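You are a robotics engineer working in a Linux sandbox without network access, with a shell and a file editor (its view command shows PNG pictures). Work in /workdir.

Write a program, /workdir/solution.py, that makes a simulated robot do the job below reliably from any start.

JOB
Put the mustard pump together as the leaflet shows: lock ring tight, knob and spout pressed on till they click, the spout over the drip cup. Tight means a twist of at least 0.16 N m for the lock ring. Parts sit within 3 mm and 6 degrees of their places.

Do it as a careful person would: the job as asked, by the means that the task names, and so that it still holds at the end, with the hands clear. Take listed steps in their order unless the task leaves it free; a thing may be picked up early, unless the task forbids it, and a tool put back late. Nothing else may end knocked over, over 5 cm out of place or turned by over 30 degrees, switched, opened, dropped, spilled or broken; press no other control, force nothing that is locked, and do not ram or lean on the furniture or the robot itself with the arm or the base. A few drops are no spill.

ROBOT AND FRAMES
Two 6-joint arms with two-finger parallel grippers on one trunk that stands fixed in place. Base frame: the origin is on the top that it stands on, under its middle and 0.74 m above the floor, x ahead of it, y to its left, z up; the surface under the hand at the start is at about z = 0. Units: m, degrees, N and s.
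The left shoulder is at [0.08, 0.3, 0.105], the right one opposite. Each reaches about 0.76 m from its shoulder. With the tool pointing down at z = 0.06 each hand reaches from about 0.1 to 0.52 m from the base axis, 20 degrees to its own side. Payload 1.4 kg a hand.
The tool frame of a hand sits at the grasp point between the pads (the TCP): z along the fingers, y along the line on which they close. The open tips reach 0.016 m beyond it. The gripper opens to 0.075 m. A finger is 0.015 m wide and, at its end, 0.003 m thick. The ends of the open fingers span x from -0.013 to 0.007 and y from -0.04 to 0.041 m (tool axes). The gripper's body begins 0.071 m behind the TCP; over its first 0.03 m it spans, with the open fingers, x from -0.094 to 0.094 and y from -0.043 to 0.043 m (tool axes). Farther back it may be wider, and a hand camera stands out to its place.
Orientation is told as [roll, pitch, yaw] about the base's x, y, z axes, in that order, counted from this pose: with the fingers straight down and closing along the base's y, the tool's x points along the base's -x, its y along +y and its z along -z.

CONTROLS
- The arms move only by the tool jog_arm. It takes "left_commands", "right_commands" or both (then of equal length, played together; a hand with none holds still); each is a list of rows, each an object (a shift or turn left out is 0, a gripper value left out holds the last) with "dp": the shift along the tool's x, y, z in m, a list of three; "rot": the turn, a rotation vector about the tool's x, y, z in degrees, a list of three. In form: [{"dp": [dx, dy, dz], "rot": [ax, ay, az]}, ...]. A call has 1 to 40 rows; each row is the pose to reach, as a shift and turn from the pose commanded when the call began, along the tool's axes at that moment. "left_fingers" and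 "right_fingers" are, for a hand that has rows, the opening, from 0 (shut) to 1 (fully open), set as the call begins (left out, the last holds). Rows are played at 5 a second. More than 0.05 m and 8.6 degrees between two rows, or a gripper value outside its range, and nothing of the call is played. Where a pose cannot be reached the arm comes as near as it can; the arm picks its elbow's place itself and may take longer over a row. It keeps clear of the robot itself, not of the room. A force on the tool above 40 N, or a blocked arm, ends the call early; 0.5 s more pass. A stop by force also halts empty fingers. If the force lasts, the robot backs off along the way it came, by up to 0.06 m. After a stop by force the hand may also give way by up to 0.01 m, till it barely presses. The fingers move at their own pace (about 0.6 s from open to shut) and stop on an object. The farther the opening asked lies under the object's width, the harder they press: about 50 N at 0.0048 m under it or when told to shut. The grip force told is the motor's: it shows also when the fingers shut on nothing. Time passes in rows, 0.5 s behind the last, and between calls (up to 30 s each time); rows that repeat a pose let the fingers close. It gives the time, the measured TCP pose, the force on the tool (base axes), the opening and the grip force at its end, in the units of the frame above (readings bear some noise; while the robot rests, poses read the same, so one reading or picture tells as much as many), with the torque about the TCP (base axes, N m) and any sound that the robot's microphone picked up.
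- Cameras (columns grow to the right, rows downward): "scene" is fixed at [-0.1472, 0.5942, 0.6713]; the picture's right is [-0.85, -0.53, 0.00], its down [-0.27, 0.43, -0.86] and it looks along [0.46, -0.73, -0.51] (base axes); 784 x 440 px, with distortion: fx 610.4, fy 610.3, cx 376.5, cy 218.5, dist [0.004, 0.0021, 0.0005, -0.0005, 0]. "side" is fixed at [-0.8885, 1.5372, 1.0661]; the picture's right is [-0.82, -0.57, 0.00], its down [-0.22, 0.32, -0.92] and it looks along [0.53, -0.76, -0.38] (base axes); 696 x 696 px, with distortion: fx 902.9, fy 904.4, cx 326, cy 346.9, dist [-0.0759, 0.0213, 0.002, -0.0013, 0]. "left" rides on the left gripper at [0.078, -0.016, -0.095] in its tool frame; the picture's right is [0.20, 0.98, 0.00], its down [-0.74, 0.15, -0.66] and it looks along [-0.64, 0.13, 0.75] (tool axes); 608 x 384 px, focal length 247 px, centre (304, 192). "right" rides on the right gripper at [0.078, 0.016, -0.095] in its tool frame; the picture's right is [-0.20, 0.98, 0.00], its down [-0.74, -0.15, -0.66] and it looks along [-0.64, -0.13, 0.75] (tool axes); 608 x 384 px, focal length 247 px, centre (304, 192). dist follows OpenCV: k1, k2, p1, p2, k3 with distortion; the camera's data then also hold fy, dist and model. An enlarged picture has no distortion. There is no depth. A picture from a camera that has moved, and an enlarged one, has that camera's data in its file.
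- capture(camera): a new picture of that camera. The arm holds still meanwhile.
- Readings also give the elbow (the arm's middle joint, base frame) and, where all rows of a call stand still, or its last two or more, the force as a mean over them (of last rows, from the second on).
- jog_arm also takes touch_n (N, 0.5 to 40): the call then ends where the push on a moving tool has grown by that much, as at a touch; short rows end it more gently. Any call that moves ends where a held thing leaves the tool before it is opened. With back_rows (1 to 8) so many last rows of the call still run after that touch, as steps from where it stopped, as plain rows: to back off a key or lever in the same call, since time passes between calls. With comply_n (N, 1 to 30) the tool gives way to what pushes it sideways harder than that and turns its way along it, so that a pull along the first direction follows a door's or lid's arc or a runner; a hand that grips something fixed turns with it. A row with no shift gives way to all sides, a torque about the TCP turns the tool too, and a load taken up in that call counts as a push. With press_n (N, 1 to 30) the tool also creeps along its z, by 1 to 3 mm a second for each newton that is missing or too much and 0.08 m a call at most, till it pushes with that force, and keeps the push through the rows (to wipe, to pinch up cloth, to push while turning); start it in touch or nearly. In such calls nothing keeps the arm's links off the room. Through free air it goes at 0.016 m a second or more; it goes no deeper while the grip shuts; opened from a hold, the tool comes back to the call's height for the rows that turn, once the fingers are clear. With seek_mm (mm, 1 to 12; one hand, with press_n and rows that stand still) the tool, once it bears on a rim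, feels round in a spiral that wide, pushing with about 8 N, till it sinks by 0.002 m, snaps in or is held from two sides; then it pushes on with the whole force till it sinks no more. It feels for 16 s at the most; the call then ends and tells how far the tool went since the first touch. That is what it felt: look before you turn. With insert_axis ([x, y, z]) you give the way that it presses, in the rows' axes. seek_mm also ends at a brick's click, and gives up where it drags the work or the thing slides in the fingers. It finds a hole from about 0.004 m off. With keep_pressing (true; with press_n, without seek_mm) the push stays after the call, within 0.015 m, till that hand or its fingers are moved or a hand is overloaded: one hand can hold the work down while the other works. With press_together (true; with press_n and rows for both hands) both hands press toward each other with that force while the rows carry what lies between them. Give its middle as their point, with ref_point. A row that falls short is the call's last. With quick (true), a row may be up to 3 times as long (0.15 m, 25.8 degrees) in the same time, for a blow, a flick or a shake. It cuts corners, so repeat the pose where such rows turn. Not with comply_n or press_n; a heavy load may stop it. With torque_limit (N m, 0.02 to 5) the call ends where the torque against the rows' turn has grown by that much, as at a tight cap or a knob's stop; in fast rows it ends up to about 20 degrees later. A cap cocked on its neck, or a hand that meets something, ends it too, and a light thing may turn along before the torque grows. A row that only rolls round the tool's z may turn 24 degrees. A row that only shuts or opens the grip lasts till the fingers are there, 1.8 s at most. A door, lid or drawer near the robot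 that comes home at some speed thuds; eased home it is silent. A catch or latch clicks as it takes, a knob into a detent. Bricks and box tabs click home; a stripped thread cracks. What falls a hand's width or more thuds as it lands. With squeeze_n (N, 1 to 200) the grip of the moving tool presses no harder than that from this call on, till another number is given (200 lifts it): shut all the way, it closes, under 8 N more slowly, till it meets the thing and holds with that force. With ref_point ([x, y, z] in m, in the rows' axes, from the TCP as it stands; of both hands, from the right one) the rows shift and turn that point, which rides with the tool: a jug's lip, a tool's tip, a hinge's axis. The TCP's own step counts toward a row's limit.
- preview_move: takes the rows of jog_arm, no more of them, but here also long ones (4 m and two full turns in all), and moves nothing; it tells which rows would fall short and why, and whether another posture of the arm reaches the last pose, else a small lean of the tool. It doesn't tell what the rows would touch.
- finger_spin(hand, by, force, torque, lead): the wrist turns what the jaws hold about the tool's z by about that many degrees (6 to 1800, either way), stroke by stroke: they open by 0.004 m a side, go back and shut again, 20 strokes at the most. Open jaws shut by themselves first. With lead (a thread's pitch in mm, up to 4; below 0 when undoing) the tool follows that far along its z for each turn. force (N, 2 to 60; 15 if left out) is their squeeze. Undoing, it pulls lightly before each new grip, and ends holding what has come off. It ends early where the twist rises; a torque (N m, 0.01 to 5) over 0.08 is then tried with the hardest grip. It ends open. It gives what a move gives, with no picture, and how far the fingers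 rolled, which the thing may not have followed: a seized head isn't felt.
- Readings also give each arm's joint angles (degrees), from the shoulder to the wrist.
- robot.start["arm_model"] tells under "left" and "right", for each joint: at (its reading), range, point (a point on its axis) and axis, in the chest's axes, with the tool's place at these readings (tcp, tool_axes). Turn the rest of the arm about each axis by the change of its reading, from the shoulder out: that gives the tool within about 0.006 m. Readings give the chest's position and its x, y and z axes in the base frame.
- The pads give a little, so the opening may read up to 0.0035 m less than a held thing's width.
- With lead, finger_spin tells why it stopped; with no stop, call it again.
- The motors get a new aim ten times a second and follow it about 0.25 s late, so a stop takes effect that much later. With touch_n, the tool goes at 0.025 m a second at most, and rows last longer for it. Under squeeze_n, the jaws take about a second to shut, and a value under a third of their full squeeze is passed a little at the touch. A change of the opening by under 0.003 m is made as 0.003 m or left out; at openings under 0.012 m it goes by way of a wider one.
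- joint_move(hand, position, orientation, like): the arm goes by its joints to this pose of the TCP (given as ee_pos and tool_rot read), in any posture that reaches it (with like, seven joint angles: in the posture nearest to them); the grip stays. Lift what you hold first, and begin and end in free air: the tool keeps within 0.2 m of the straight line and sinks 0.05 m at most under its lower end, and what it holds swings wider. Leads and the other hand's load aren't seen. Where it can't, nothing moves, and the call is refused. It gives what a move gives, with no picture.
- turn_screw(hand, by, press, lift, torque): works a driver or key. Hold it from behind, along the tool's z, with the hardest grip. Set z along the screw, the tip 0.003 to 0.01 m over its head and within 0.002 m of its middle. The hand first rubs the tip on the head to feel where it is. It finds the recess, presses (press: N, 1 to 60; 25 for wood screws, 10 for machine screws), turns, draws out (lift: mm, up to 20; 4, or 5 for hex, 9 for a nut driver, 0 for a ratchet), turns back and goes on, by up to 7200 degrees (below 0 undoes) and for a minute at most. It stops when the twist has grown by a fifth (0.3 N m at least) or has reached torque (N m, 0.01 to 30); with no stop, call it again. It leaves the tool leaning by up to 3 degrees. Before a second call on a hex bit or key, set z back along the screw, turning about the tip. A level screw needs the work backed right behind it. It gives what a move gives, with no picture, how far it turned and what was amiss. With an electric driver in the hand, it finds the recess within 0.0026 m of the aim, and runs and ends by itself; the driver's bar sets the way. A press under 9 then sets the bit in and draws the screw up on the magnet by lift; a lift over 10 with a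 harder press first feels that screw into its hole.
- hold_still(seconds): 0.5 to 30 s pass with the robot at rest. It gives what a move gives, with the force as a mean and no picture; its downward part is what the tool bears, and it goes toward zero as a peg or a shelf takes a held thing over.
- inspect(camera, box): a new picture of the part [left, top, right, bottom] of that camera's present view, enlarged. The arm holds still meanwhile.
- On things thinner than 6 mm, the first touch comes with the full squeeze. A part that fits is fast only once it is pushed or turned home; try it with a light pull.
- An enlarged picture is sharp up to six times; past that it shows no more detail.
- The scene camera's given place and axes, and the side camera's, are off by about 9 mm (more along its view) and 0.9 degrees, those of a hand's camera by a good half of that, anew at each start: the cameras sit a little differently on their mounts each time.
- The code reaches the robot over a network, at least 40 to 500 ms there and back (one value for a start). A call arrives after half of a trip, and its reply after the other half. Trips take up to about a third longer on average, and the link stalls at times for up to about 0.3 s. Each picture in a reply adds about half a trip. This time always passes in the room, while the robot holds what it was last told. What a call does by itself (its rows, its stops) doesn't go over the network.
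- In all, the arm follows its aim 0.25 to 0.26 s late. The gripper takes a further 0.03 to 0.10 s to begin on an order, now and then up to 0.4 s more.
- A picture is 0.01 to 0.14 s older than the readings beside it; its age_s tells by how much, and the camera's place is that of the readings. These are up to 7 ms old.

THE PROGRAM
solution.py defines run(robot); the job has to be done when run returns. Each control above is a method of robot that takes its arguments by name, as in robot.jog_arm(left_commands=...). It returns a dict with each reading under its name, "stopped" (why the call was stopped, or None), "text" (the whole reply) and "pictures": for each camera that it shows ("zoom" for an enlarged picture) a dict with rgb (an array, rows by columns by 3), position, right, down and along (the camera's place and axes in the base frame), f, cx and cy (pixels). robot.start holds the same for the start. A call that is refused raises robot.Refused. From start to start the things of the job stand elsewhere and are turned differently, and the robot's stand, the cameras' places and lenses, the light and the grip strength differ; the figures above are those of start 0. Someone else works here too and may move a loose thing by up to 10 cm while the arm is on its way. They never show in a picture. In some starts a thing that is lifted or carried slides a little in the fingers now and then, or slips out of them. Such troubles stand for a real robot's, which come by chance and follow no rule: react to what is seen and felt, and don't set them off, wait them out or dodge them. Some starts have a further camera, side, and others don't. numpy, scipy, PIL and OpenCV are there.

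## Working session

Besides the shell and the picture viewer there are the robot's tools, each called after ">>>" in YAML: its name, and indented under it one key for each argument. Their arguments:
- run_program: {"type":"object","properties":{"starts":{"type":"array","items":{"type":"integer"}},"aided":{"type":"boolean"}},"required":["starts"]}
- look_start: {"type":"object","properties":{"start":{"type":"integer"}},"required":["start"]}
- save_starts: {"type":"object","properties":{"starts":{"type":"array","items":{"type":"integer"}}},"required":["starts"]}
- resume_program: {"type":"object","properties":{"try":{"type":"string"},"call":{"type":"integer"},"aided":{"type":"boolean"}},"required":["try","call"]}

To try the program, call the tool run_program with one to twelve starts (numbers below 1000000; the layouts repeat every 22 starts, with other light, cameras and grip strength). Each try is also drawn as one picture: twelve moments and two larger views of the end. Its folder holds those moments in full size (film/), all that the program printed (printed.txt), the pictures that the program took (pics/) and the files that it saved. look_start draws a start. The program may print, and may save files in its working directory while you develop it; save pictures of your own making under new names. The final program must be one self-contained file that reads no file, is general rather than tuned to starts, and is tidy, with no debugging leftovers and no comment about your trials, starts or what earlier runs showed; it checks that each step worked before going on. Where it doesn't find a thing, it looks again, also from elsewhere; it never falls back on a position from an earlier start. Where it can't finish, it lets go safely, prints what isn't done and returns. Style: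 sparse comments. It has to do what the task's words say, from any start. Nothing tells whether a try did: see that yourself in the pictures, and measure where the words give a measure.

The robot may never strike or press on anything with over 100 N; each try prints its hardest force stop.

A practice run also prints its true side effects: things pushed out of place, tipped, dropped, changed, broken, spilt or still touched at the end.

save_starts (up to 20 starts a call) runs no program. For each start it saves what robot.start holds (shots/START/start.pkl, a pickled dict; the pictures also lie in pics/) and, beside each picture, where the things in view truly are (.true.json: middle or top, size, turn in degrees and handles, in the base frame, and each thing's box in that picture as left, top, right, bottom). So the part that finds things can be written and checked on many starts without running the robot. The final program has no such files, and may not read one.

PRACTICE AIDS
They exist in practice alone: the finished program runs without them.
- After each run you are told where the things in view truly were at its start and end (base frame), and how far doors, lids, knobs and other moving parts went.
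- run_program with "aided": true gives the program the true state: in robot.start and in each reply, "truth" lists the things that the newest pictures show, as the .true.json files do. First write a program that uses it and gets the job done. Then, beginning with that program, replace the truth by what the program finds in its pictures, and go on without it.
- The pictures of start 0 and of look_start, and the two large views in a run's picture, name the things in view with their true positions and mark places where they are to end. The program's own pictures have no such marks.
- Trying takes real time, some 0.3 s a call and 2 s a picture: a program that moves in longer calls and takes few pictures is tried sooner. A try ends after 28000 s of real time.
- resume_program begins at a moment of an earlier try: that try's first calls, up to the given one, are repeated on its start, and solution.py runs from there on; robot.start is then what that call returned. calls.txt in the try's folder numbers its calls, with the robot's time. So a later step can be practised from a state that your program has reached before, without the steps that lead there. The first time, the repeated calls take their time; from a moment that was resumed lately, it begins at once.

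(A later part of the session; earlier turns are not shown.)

```bash
cd /workdir && cat src/k_job.py
```

```text
# ---------------------------------------------------------------- the job

class Job:
    def __init__(self, robot):
        self.room = Room(robot)
        self.plan, self.finder = Planner(self.room), Finder(self.room)
        self.seated, self.snapped = [], []

    def holder(self, part):
        return next((arm for arm in self.room.arms if arm.held is part), None)

    def bases(self):
        return ["well"] + [base for base in (LID, BARREL, PLUNGER) if base in self.seated]

    def site(self, part, top):
        """The corners of a box round where a part goes in."""
        goal = self.plan.goal(part)
        below = goal[:3, 3] + grid((-0.04, 0.04), (-0.04, 0.04), part.entry - 0.035)
        return np.vstack([self.room.around(part, raised(goal, top)), self.room.around("well") if part is LID else below])

    def height(self, part):
        return ((self.room.pose(part) - self.plan.goal(part)) @ np.r_[part.shape.centre, 1])[2]

    def aside(self, part):
        return apart(part, self.room.pose(part), raised(self.plan.goal(part), self.height(part)))

    def over_pump(self, part):
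        return part in self.room.belief and self.aside(part) < 0.03 and self.height(part) < part.entry + 0.06

    # ------------------------------------------------------------ measuring

    def check_well(self, pics, least=0.42):
        fits = [self.room.observe(pic, name) for pic in pics for name in self.bases()]
        if sum(fit.count for fit in fits) > 100 and not any(fit.score > least and fit.count > 20 for fit in fits):
            raise Shifted("the well is not where it was")

    def look_about(self, arm):
        """Sets a hand right by the board before it goes down, and makes sure that the well has stayed."""
        self.room.register(self.room.picture(arm.camera))
        self.check_well([self.room.picture("scene", self.room.around("well"))], 0.3)

    def gauge(self, cameras, part, points=None):
        """Measures a part with each camera and, where points give the view, the pump too. Gives in how many it was seen."""
        room, arm = self.room, self.holder(part)
        pics = [room.picture(camera, room.around(part) if points is None else points) for camera in cameras]
        if points is not None:
            self.check_well(pics)
        if arm and arm.camera in cameras:
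            self.catch_slip(arm, [pic for pic in pics if pic.camera == arm.camera or part is SPRING])
        return sum(room.observe(pic, part).good for pic in pics)

    def catch_slip(self, arm, pics):
        """Looks whether the held part has slid or turned between the pads."""
        room, part = self.room, arm.held
        for pic in pics:
            pic.T = room.pose(pic.camera)
        T, screens = room.pose(part), room.screens(part)
        fit = lambda T, mm, deg: fit_pose(part.shape, T, pics, doubt_of(
            part, T, (mm, 0.7, mm), (0.7, deg, 0.7), arm.tool(), arm.hold.frame[:3, 3]), screens, slack=0.7 * MM)
        down = -T[:3, 2] if part is SPRING else -EZ
        same = fit(T, 1, 1)
        slid = max((fit(shift(k * PITCH * down) @ T, 3, 5) for k in range(-1, 4)), key=Fit.merit)
        move, rise = untwist(inv(T) @ slid.T), (slid.T - T)[2] @ arm.hold.frame[:, 3]
        if slid.merit() > same.merit() + 0.04 + 0.12 * ramp(rise, 3 * MM, 7 * MM) and move @ slid.info @ move > 40:
            room.hang(part, arm.hand, slid.T, (2, 0.5, 2), (0.7, 2, 0.7), arm.tool())
        else:
            room.loosen(part, (0.4, 0.1, 0.4), (0.1, 0.5, 0.1), arm.tool())

    def recheck(self, part, cameras, doubt):
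        """Measures a part on the pump anew. Gives in how many pictures it was seen."""
        self.room.loosen_well(doubt, doubt)
        self.room.loosen(part, (0.5 * doubt, 0.5 * doubt, 2 * doubt), doubt)
        return self.gauge(cameras, part, self.site(part, 0.01))

    def peer_in(self, arm, part):
        """Looks down the barrel for a part. Tells whether it is there."""
        room, seat, outer = self.room, self.plan.goal(BALL), ("board", "well", LID) + HIDDEN
        mouth = room.pose(BARREL)[:3, 3] + grid((-0.02, 0.02), (-0.02, 0.02), 0.128)
        room.post(arm, apply(seat, BALL.balls[::4, :3]), without=outer, height=(89, 90), distance=(0.22, 0.32))
        room.hang(part, "well", self.plan.goal(part), (2, 2, 1), 1)
        pic = room.picture(arm.camera, mouth)
        for name in (LID, BARREL):
            room.observe(pic, name)
        return room.observe(pic, part, without=outer).good

    # ------------------------------------------------------------ taking and leaving

    def grasp(self, arm, part, hold, G):
        room, giver = self.room, self.holder(part)
        at = lambda back: drawn_back(room.pose(part) @ G, back)
        upright = not giver and np.sin(lean(room.pose(part))) < 0.05

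        def look(*cameras):
            if not any(self.gauge([camera], part) for camera in cameras):
                raise Failed("the %s is not where it was" % part.name)

        arm.travel(arm.solve(at(APPROACH))[0], hold.open)
        arm.hold = hold
        if not giver:
            self.look_about(arm)
        room.loosen(part, (2, 2, 0.3 if upright else 1), (0.5, 0.5, 2) if upright else 2)
        look(arm.camera)
        self.gauge(["scene"], part)
        if not giver and np.isinf(self.plan.picking(arm, part, hold, at(0)[None], 2 * MM)[0]):
            raise Failed("the %s lies otherwise than it seemed" % part.name)
        arm.settle(at(0.025), tries=1)
        look(arm.camera, "scene")
        for _ in range(3):
            arm.settle(at(0), step=0.005, tries=2)
            self.gauge([arm.camera], part)
            miss = length((arm.tool() - at(0))[:3, 3])
            if miss < (1.3 if part is BALL else 2) * MM:
                break
        if miss > 6 * MM:
            raise Failed("the hand does not get to the " + part.name)
        if hold.width < 0.013 and not (upright or giver):
            arm.glide(raised(arm.tool(), -3 * MM))
        arm.grip(0, part.squeeze)
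        if part is BALL and arm.gap > hold.width + 0.7 * MM:  # the tips have caught its stand
            arm.grip(hold.loose)
            arm.settle(raised(arm.tool(), 2.5 * MM), tries=2)
            arm.grip(0, part.squeeze)
        if not -4 * MM < arm.gap - hold.width < 1.5 * MM:
            raise Failed("the grip missed the " + part.name)
        H = arm.carried(part)
        centre, axis = (H @ hold.frame)[:3, 3], (H @ hold.frame)[:3, 2]
        H = shift(-centre[1] * EY) @ about(centre, swing(axis, unit(axis * [1, 0, 1]))) @ H
        room.hang(part, arm.hand, arm.tool() @ H, (1.5, 0.5, 1.5), (1, 2, 1), arm.tool())
        arm.held, self.plan.failures = part, Counter()

    def pick(self, part):
        for self.plan.leeway in (0, 2 * MM, 4 * MM):
            cost, *grip = self.plan.first_grip(part)
            if np.isfinite(cost):
                break
        else:
            raise Failed("no grip for the " + part.name)
        arm, hold, G = grip
        self.plan.tried.append(self.room.pose(part) @ G)
        self.grasp(arm, part, hold, G)
        self.lift(arm, 0.045)
        self.gauge([arm.camera], part)

    def lift(self, arm, least):
        """Lifts the held part straight up, and out of the pump if it is in it."""
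        part = arm.held
        out = part.entry + 0.012 - self.height(part) if self.over_pump(part) else 0
        arm.glide(raised(arm.tool(), max(out, least)), 0.004)

    def hand_over(self, arm, part, T, hold, G):
        arm.travel(arm.solve(T @ inv(arm.carried(part)))[0])
        self.gauge([arm.camera, "scene"], part)
        taking = moved(self.room.pose(part) @ G, hand_balls(arm.other.hand, hold.open))
        if clearance(arm.solids(), taking[None])[0] > 4 * MM:
            self.grasp(arm.other, part, hold, G)
            arm.let_go()
            self.gauge([arm.other.camera], part)

    def put_down(self, arm, part, T):
        room, place = self.room, inv(self.room.pose("board")) @ T
        tool = lambda height: raised(room.pose("board") @ place, height) @ inv(arm.carried(part))
        arm.travel(arm.solve(tool(0.035))[0])
        self.look_about(arm)
        self.gauge([arm.camera, "scene"], part)
        arm.settle(tool(0.008), tries=2)
        arm.glide(tool(-0.003), 0.002)
        room.hang(part, "board", room.pose("board") @ place, (3, 3, 0.5), (0.5, 0.5, 3))
        arm.let_go()

    # ------------------------------------------------------------ fitting

    def place(self, arm, part, spin, drop):
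        room, watcher = self.room, arm.other
        hover = max(part.entry, drop) + 0.006
        tool = lambda height: raised(self.plan.goal(part), height) @ spin @ inv(arm.carried(part))
        arm.travel(arm.solve(tool(hover + 0.02))[0])
        sweep = [arm.cloud(arm.solve(T)[0]) for T in (tool(drop), drawn_back(tool(drop), APPROACH))]
        cameras = [arm.camera, watcher.camera, "scene"]
        eyes = [room.pose(camera)[:3, 3] for camera in cameras[:2 if self.plan.failures["place"] else 1]]
        room.post(watcher, self.site(part, hover), sweep, eyes, PARTS)
        room.loosen_well(1, 1)
        if not self.gauge(cameras, part, self.site(part, hover + 0.02)):
            raise Failed("the %s is not seen in the hand" % part.name)
        for _ in range(4):
            arm.settle(tool(hover), 0.7 * MM, point=arm.carried(part)[:3, 3])
            self.gauge(cameras[:2], part, self.site(part, hover))
            if self.aside(part) < 1.2 * MM:
                break
        cost, drops = self.plan.placing(arm, part, arm.hold, spin[None] @ inv(arm.carried(part)), 3 * MM)
        if np.isinf(cost[0]) or self.aside(part) > 5 * MM:
            raise Failed("the %s can't be set in as it is held" % part.name)
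        room.heard = ""
        if not self.lower(arm, part, tool, max(drop, drops[0])):
            raise Failed("the %s does not go in" % part.name)
        if part in SNAPS:
            self.press(arm, part)
        room.hang(part, "well", raised(room.pose(part), part.drops[0] * (part is RING) - self.height(part)), 1, 1)
        arm.let_go()
        if not (self.peer_in(arm, part) if part in HIDDEN else self.recheck(part, cameras, 1.5)):
            raise Failed("the %s is not seen in its place" % part.name)

    def lower(self, arm, part, tool, end):
        """Lowers a part in stages, feeling round where it catches. Tells whether it got down to end."""
        bottom, enough = (end, end + 0.006) if end else (-0.004, part.entry / 2)
        a = np.linspace(0, 5 * np.pi, 30)
        r = np.interp(a, [0, 4 * np.pi, 5 * np.pi], [0.001, 0.0045, 0])
        spiral, level = shift(np.c_[r * np.cos(a), r * np.sin(a), 0 * a]), max(part.entry - 0.007, bottom)
        soft, shove = softness(arm.hand, arm.q), 0
        while True:
            before = self.height(part)
            arm.glide(tool(level), 0.002)
            if self.height(part) > max(level + 0.004, enough):
                lag = np.clip(4 * soft, 0.004, 0.008)
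                arm.follow(arm.solve(spiral @ tool(max(self.height(part) - lag, bottom) - shove))[0])
            if level <= bottom and self.height(part) <= enough:
                return True
            if self.height(part) > max(before - 0.002, enough):
                if shove:
                    return False
                shove = 2 * soft
            level = max(self.height(part) - 0.016, bottom) - shove

    def press(self, arm, part):
        """Presses the held part harder and harder, and then rocks it, till it clicks."""
        room, start = self.room, arm.tool()
        level = lambda: raised(start, (arm.tool() - start)[2, 3])
        a = np.linspace(0, 4 * np.pi, 17)
        rock = about(room.pose(part)[:3, 3], turn(EX, DEG * np.sin(a)) @ turn(EY, DEG * np.sin(a / 2)))
        for push, way in [(push, rock[:1]) for push in range(5, 33, 3)] + [(23, rock)]:
            if not room.clicked():
                with suppress(Stopped):
                    arm.follow(arm.solve(way @ level())[0], push=push)
        arm.glide(level())
        if room.clicked():
            self.snapped.append(part)

    def screw(self, part):
        """Turns a part down stroke by stroke till it bears the twist."""
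        room, hold = self.room, part.holds[0]
        arm, G, angle = self.plan.stroke(part)
        upright = lambda: raised(self.plan.goal(part), self.height(part))
        arc = lambda a, b, step: np.linspace(a, b, int(abs(b - a) / (step * DEG)) + 2)[1:]
        sweep = lambda a, b: arm.follow(arm.solve(upright() @ turn(EZ, arc(a, b, 6)) @ G)[0])
        at, tight = -angle / 2, False
        arm.other.park()
        arm.travel(arm.solve(drawn_back(upright() @ turn(EZ, at) @ G, APPROACH))[0], hold.loose)
        arm.hold = hold
        self.recheck(part, [arm.camera, "scene"], 1.5)
        arm.glide(upright() @ turn(EZ, at) @ G, 0.005)
        for _ in range(int(5 * 2 * np.pi / angle)):
            sweep(at, 0)
            self.recheck(part, [arm.camera], 0.5)
            arm.settle(upright() @ G, 1.5 * MM, tries=2)
            arm.grip(0, 18)
            start, axis, angles = arm.tool(), upright()[:3, 3], arc(0, -angle, 4)
            way = raised(about(axis, turn(EZ, angles)) @ start, angles / (2 * np.pi) * THREAD - 1 * MM)
            try:
                arm.follow(arm.solve(way)[0], torque_limit=0.22)
            except Stopped:
                tight = self.bears_twist(arm, axis)
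            at = wrap(heading(arm.tool() @ inv(start)) + angle / 2) - angle / 2
            arm.play([arm.q])
            arm.grip(hold.loose)
            room.hang(part, "well", raised(upright(), max(at / (2 * np.pi) * THREAD, -self.height(part))), 0.5, 0.3)
            if tight:
                break
        sweep(at, -angle / 2)
        arm.glide(drawn_back(arm.tool(), APPROACH), 0.007)
        if not (tight and self.recheck(part, [arm.camera, "scene"], 1.5) and self.height(part) < 3 * MM):
            self.plan.failures["screw"] += 1
            raise Failed("the %s is not down and tight" % part.name)

    def bears_twist(self, arm, axis):
        """Whether the part stands the twist that is asked and, on top of it, the joints' friction."""
        arm.grip(0, 30 + 10 * self.plan.failures["screw"])
        start = arm.tool()
        return any(arm.glide(about(axis, turn(EZ, -angle * DEG)) @ start)[arm.hand + "_torque"][2] > 0.4
                   for angle in range(2, 13))

    def sits(self, part):
        """Whether a part that no hand holds is in its place, or ready to be screwed down."""
        if part in SNAPS:
            return part in self.snapped and self.aside(part) < 6 * MM
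        return self.aside(part) < (9 if part in HIDDEN else 4.5) * MM and self.height(part) < (0.014 if part is RING else 0.004)

    def step(self, part):
        arm = self.holder(part)
        if arm:
            G = inv(arm.carried(part))
            cost, name, *how = self.plan.onward(arm, part, arm.hold, G, 1.5 * MM)
            if np.isinf(cost) or self.plan.failures[name] > 2:
                return self.lay_aside(arm)
            try:
                getattr(self, name)(arm, part, *how)
            except Failed:
                self.plan.failures[name] += 1
                raise
        elif part not in self.room.belief:
            self.finder.search([part])
        elif self.sits(part):
            if part is RING:
                self.screw(part)
            self.seated.append(part)
        else:
            self.pick(part)

    def lay_aside(self, arm):
        """Puts the held part down in a pose in which it rests, or else as it hangs from the fingers."""
        part, G = arm.held, inv(arm.carried(arm.held))
        cost, *place = self.plan.putting_down(arm, part, arm.hold, G, 12)
        if np.isinf(cost):
            T = DOWN @ inv(G)
            T = self.plan.free_places(part, raised(T, max(-moved(T, part.balls)[:, 2].min(), 0.02)))
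            cost, *place = cheapest(zip(self.plan.picking(arm, part, arm.hold, T @ G), T))
        if np.isinf(cost):
            raise Failed("no place to put the %s down" % part.name)
        self.put_down(arm, part, *place)

    # ------------------------------------------------------------ troubles

    def free_hands(self):
        """Takes the hands out of whatever they are close to."""
        for arm in self.room.arms:
            arm.relax()
            if arm.held and arm.gap < arm.hold.width - 5 * MM:
                self.room.hang(arm.held, "well", self.room.pose(arm.held), 3, 3)
                arm.held = None
            if arm.held:
                self.lift(arm, 0.01)
            elif arm.hold and arm.room_left(arm.q[None], self.room.things() + [arm.other.cloud()])[0] < 0.01:
                arm.let_go()

    def find_again(self, part):
        """Looks for a part on the pump, if it was last there, and else round about."""
        room, near = self.room, self.over_pump(part)
        arm = room.arms[1]
        if near and part not in HIDDEN:
            for height in (part.drops[0], part.entry):
                room.hang(part, "well", raised(self.plan.goal(part), height), 3, 3)
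                room.post(arm, self.site(part, height), beside=[room.pose("scene")[:3, 3]], without=PARTS)
                arm.other.park()
                if self.recheck(part, [arm.camera, "scene"], 2):
                    return
        elif near and self.peer_in(arm, part):
            return
        elif not near and part in room.belief:
            room.loosen(part, (3, 3, 0.5), (0.5, 0.5, 3))
            arm = min(room.arms, key=lambda arm: length((arm.tool() - room.pose(part))[:3, 3]))
            if room.observe(room.picture(arm.camera, room.around(part)), part, least=0.7, searches=2).good:
                return
        self.finder.search([part])

    def recover(self, part, trouble):
        self.free_hands()
        if isinstance(trouble, Shifted):
            self.finder.find_well()
        if not self.holder(part):
            self.find_again(part)

    def fit(self, part):
        self.plan.tried, trouble = [], None
        for _ in range(24):
            try:
                if trouble:
                    self.recover(part, trouble)
                trouble = None
                self.step(part)
            except Lost:
                raise
            except (Failed, self.room.robot.Refused) as error:
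                trouble = error
            if part in self.seated:
                return
        raise trouble or Failed("the %s does not stay in its place" % part.name)

    def withdraw(self):
        """Puts down what is held and takes the arms away."""
        for arm in self.room.arms:
            with suppress(Failed, self.room.robot.Refused):
                self.free_hands()
                if arm.held:
                    self.lay_aside(arm)
            with suppress(Failed, self.room.robot.Refused):
                arm.park()

    def take_stock(self):
        """Finds the parts. One that doesn't show yet is sought again when its turn comes."""
        for _ in range(3):
            with suppress(Failed, self.room.robot.Refused):
                self.finder.search(PARTS, self.room.calibrate())
            if not self.room.wary:
                return
        raise Failed("the arms can't look round")

    def assemble(self):
        self.take_stock()
        for part in PARTS:
            self.fit(part)


def run(robot):
    job = Job(robot)
    try:
        job.assemble()
    except (Failed, robot.Refused) as error:
        print("Gave up:", error)
    job.withdraw()
    left = [part.name for part in PARTS if part not in job.seated]
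    print("Not fitted: " + ", ".join(left) if left else "The pump is put together.")
```

```bash
cd /workdir && ls runs/054_start29 runs/054_start29/film | head -60; ls runs/054_start29/pics | awk -F_ '{n=$1+0} n>=585&&n<=600' ; cat src/b_parts.py
```

```text
runs/054_start29:
calls.txt
cj1007.pkl
cj1014.pkl
cj1039.pkl
cj1050.pkl
cj1058.pkl
cj1067.pkl
cj1114.pkl
cj1123.pkl
cj1132.pkl
cj1158.pkl
cj1167.pkl
cj1176.pkl
cj1201.pkl
cj1208.pkl
cj1217.pkl
cj1226.pkl
cj1272.pkl
cj1282.pkl
cj1291.pkl
cj1316.pkl
cj1325.pkl
cj1334.pkl
cj1358.pkl
cj1367.pkl
cj1379.pkl
cj1388.pkl
cj1437.pkl
cj1446.pkl
cj1455.pkl
cj1480.pkl
cj1493.pkl
cj1502.pkl
cj1526.pkl
cj1535.pkl
cj1544.pkl
cj1553.pkl
cj1601.pkl
cj1610.pkl
cj1619.pkl
cj1644.pkl
cj1653.pkl
cj1662.pkl
cj1686.pkl
cj1694.pkl
cj1703.pkl
cj1712.pkl
cj1762.pkl
cj1771.pkl
cj1784.pkl
cj1810.pkl
cj1849.pkl
cj1885.pkl
cj581.pkl
cj630.pkl
cj639.pkl
cj648.pkl
cj673.pkl
cj682.pkl


# ---------------------------------------------------------------- the things

STUFFS = ["white", "black", "red", "yellow", "blue", "steel", "other"]
NECK, SOCKET = np.array([18, 0, 0]), np.array([-42, 0, 0])
PITCH, THREAD = 7.63 * MM, 3 * MM
BALL_STAND, SPRING_HOLDER, SPOUT_HOLDER = (-85, -115, 0), (15, 125, 0), (45, -170, 0)


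def with_holders(s):
    for at, r, bore, top in (((-85, 125, 0), 19.8, 15.4, 37), (SPRING_HOLDER, 15.5, 11.3, 34), (BALL_STAND, 8, 0, 23.8),
                             (SPOUT_HOLDER, 11, 6.7, 27.7), ((95, -120, 0), 15.7, 11.5, 22)):
        s.tube("blue", r, 12, top, bore, at, creases="tT")
    return s.done()


def make_well():
    s = Shape().box("yellow", (-65, -55, 12), (65, 55, 130), bevel=3.5, upright=9, step=4)
    for x, y in ((1, 0), (0, 1), (-1, 0), (0, -1)):
        lip = [62.5 * x, 52.5 * y, 127.5] + np.outer(np.linspace(-1, 1, 22), [52 * y, 42 * x, 0])
        s.wire("yellow", lip, 2.5, unit(np.array([-x, -y, 1.0])), 45 * DEG)
    s.box("black", (-145, -65, 0), (75, 65, 12), bevel=5.6, step=5)
    return s.tube("black", 26.7, 12, 18, 22, (-105, 0, 0), creases="tT").done()


def make_lid():
    s = Shape().box("steel", (-67, -57, 8), (67, 57, 12), bevel=0.3, step=4)
    s.box("steel", (-59, -49, 0), (59, 49, 8), edges=False)
    s.tube("steel", 22, 12, 34, 17, NECK, creases="t")
    return s.tube("steel", 11.7, 12, 31, 8.8, SOCKET, creases="t").done()


def make_spring():
    a = np.linspace(-1.4, 11.7, 290)
    z = np.interp(a, [-1.4, -0.4, 0, 10.7, 11.7], [1, 2, 4.7, 86.6, 88.7])
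    s = Shape(opaque=False).wire("steel", np.c_[9.6 * np.cos(2 * np.pi * a), 9.6 * np.sin(2 * np.pi * a), z], 0.9)
    return s.tube("steel", 10.5, 0, 90, ends="", sides=False).done()


def make_knob():
    s = Shape().tube("red", 11, 0, 13, 6.3, ends="b", creases="bB").tube("red", 21, 16, 26, ends="")
    for r, z0, z1 in ((13, 13, 16), (16.6, 26, 28.5), (12.4, 26, 31)):
        s.tube("red", r, z0, z1, ends="", sides=False)
    s.ridge("red", 20.9, 16.1, -73, 0, True).ridge("red", 20.9, 25.9, 0, 59, True)
    return s.ridge("red", 16.8, 28.4, 54, 64).ridge("red", 12.6, 30.9, 59, 90).done()


def make_spout():
    s = Shape().tube("steel", 6.4, 0, 15, bevel=(1.5, 0.1), ends="b").tube("steel", 11, 15, 20, creases="tb")
    bends = np.array([(0, 0, 20), (0, 0, 56), (-3.5, 0, 66), (-14, 0, 70.3), (-50, 0, 70.3), (-59.5, 0, 66.5),
                      (-63, 0, 57), (-63, 0, 43.5)])
    for a, b in zip(bends, bends[1:]):
        s.tube("steel", 6.4, 0, length(b - a), at=a, axis=b - a, ends="t" * bool(b[2] < 50), creases="t")
    return s.done()


def slab(lo, hi):
    return Shape().box("other", lo, hi, edges=False).done()


BOARD = with_holders(Shape().box("blue", (-150, -300, 0), (150, 300, 12), bevel=5.4, upright=5, step=2))
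BOARD_HOLDERS, WELL = with_holders(Shape()), make_well()
CARD = Shape().box("white", (0, -210, 0), (3, 210, 300), step=6).done()
LEAFLET, LEAFLET_ANYWHERE = slab((-1, -213, -3), (150, 213, 303)), slab((-15, -270, -3), (150, 270, 320))
LEAFLET_AT = shift([0.186, 0, 0.003]) @ turn(EY, 30 * DEG)
WALL = slab((385, -1500, 0), (900, 1500, 1500))
TABLE = slab((-500, -1500, -100), (1200, 1500, 0))
UNSEARCHED = slab((70, -1000, 0), (700, 1000, 145))
OUTSKIRTS = [slab((-200, -1000, 0), (400, -490, 115)), slab((-200, 430, 0), (400, 1000, 55))]


class Hold:
    """A round stretch of a part that may be gripped. pads are the points of the finger that may bear on it.

    play is how much wider the fingers open, and final whether the part may be set in by this hold."""

    def __init__(self, centre, width, price=0.0, axis=EZ, pads=((-2, 6), (-1, 11)), play=16, final=True):
        self.frame = shift(np.array(centre) * MM) @ swing(EZ, unit(np.array(axis, float)))
        self.width, self.price, self.final = width * MM, price, final
        self.pads = np.insert(pads, 1, 0, axis=1) * MM
        self.open, self.loose = np.minimum([width + play, width + min(play, 11)], 75) * MM


class Part:
    """A loose part, modelled as it sits in the pump, with z up from its lower end.

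    seat is its place in the well's frame, where base takes it; entry is how far above that the two first meet.
    drops are the heights above the seat at which it may be let go, and rests the tilts at which it may be put down."""

    def __init__(self, name, shape, base, seat, entry, holds, drops=(0,), rests=(0,), squeeze=200, weight=0.2,
                 round=True):
        self.name, self.shape, self.base, self.seat = name, shape, base, shift(np.array(seat) * MM)
        self.entry, self.holds, self.drops, self.rests = entry * MM, holds, np.array(drops) * MM, rests
        self.squeeze, self.weight, self.round = squeeze, weight, round
        self.balls = np.pad(shape.skin(70), ((0, 0), (0, 1)))


TIPS = ((-2, 6), (-1, 11), (-1, 13.5))
CUP = Part("drip cup", Shape().tube("white", 21, 1.2, 31.8, 17.2, creases="tT").done(), "well", (-105, 0, 12), 6,
           [Hold((0, 0, 24), 42), Hold((0, 0, 8), 42, 1)], squeeze=20)
LID = Part("lid", make_lid(), "well", (0, 0, 122), 8, [Hold(NECK + [0, 0, 27], 44)], weight=3.0, round=False)
BARREL = Part("barrel", Shape().tube("white", 15, 0, 5, bevel=(1.5, 0.1), ends="b").tube("white", 15, 5, 120, 13.7, ends="")
              .tube("white", 21, 120, 128, 13.7, creases="t").done(), LID, NECK + [0, 0, 36], 120,
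              [Hold((0, 0, 124), 42), Hold((0, 0, 100), 30, 0.5), Hold((0, 0, 45), 30, 1)],
              drops=(4, 8, 12, 32, 38, 46), rests=(0, 87))
BALL = Part("ball", Shape().ball("black", 7, (0, 0, 7)).done(), BARREL, NECK + [0, 0, 42], 122,
            [Hold((0, 0, 7), 14, pads=[(-1, 13)])], drops=(124, 127), squeeze=20)
SPRING = Part("spring", make_spring(), BARREL, NECK + [0, 0, 47], 117, [Hold((0, 0, 62), 21), Hold((0, 0, 28), 21, 1)],
              drops=(55, 63, 71, 79, 105), rests=(90,), squeeze=20)
PLUNGER = Part("plunger", Shape().tube("black", 11.1, 0, 24, bevel=(1.8, 0.1), creases="t")
               .tube("steel", 6, 24, 80, bevel=(0.1, 1.6), ends="t").done(), BARREL, NECK + [0, 0, 137], 27,
               [Hold((0, 0, 58), 12, pads=TIPS), Hold((0, 0, 12), 22.2, final=False)], drops=(4,), rests=(0, 95), weight=0.6)
RING = Part("lock ring", Shape().tube("black", 28, 0, 18, 22.4, creases="bB", ends="b")
            .tube("black", 28, 18, 23, 6.4, creases="tT", ends="t").done(), PLUNGER, NECK + [0, 0, 146], 71,
            [Hold((0, 0, 15), 56), Hold((0, 0, 6), 56, 1, final=False)], drops=(9,))
KNOB = Part("knob", make_knob(), PLUNGER, NECK + [0, 0, 205], 12,
            [Hold((0, 0, 21), 42), Hold((0, 0, 6), 22, 0.5, final=False)], rests=(0, 65))
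SPOUT = Part("spout", make_spout(), LID, SOCKET + [0, 0, 139], 14,
             [Hold((0, 0, 44), 12.8, pads=TIPS), Hold((0, 0, 33), 12.8, 0.6, pads=TIPS[1:], play=11),
              Hold((-24, 0, 70.3), 12.8, 0.6, EX, TIPS[1:], 12, False), Hold((-42, 0, 70.3), 12.8, 0.3, EX, TIPS[1:], 12, False),
              Hold((-63, 0, 50), 12.8, 0.8, EZ, TIPS[1:], 12, False), Hold((0, 0, 7), 12.8, 0.8, EZ, TIPS[1:], 12, False)],
             rests=(95, -95), round=False)
PARTS = [CUP, LID, BARREL, BALL, SPRING, PLUNGER, RING, KNOB, SPOUT]
SNAPS, HIDDEN = (KNOB, SPOUT), (BALL, SPRING)
```

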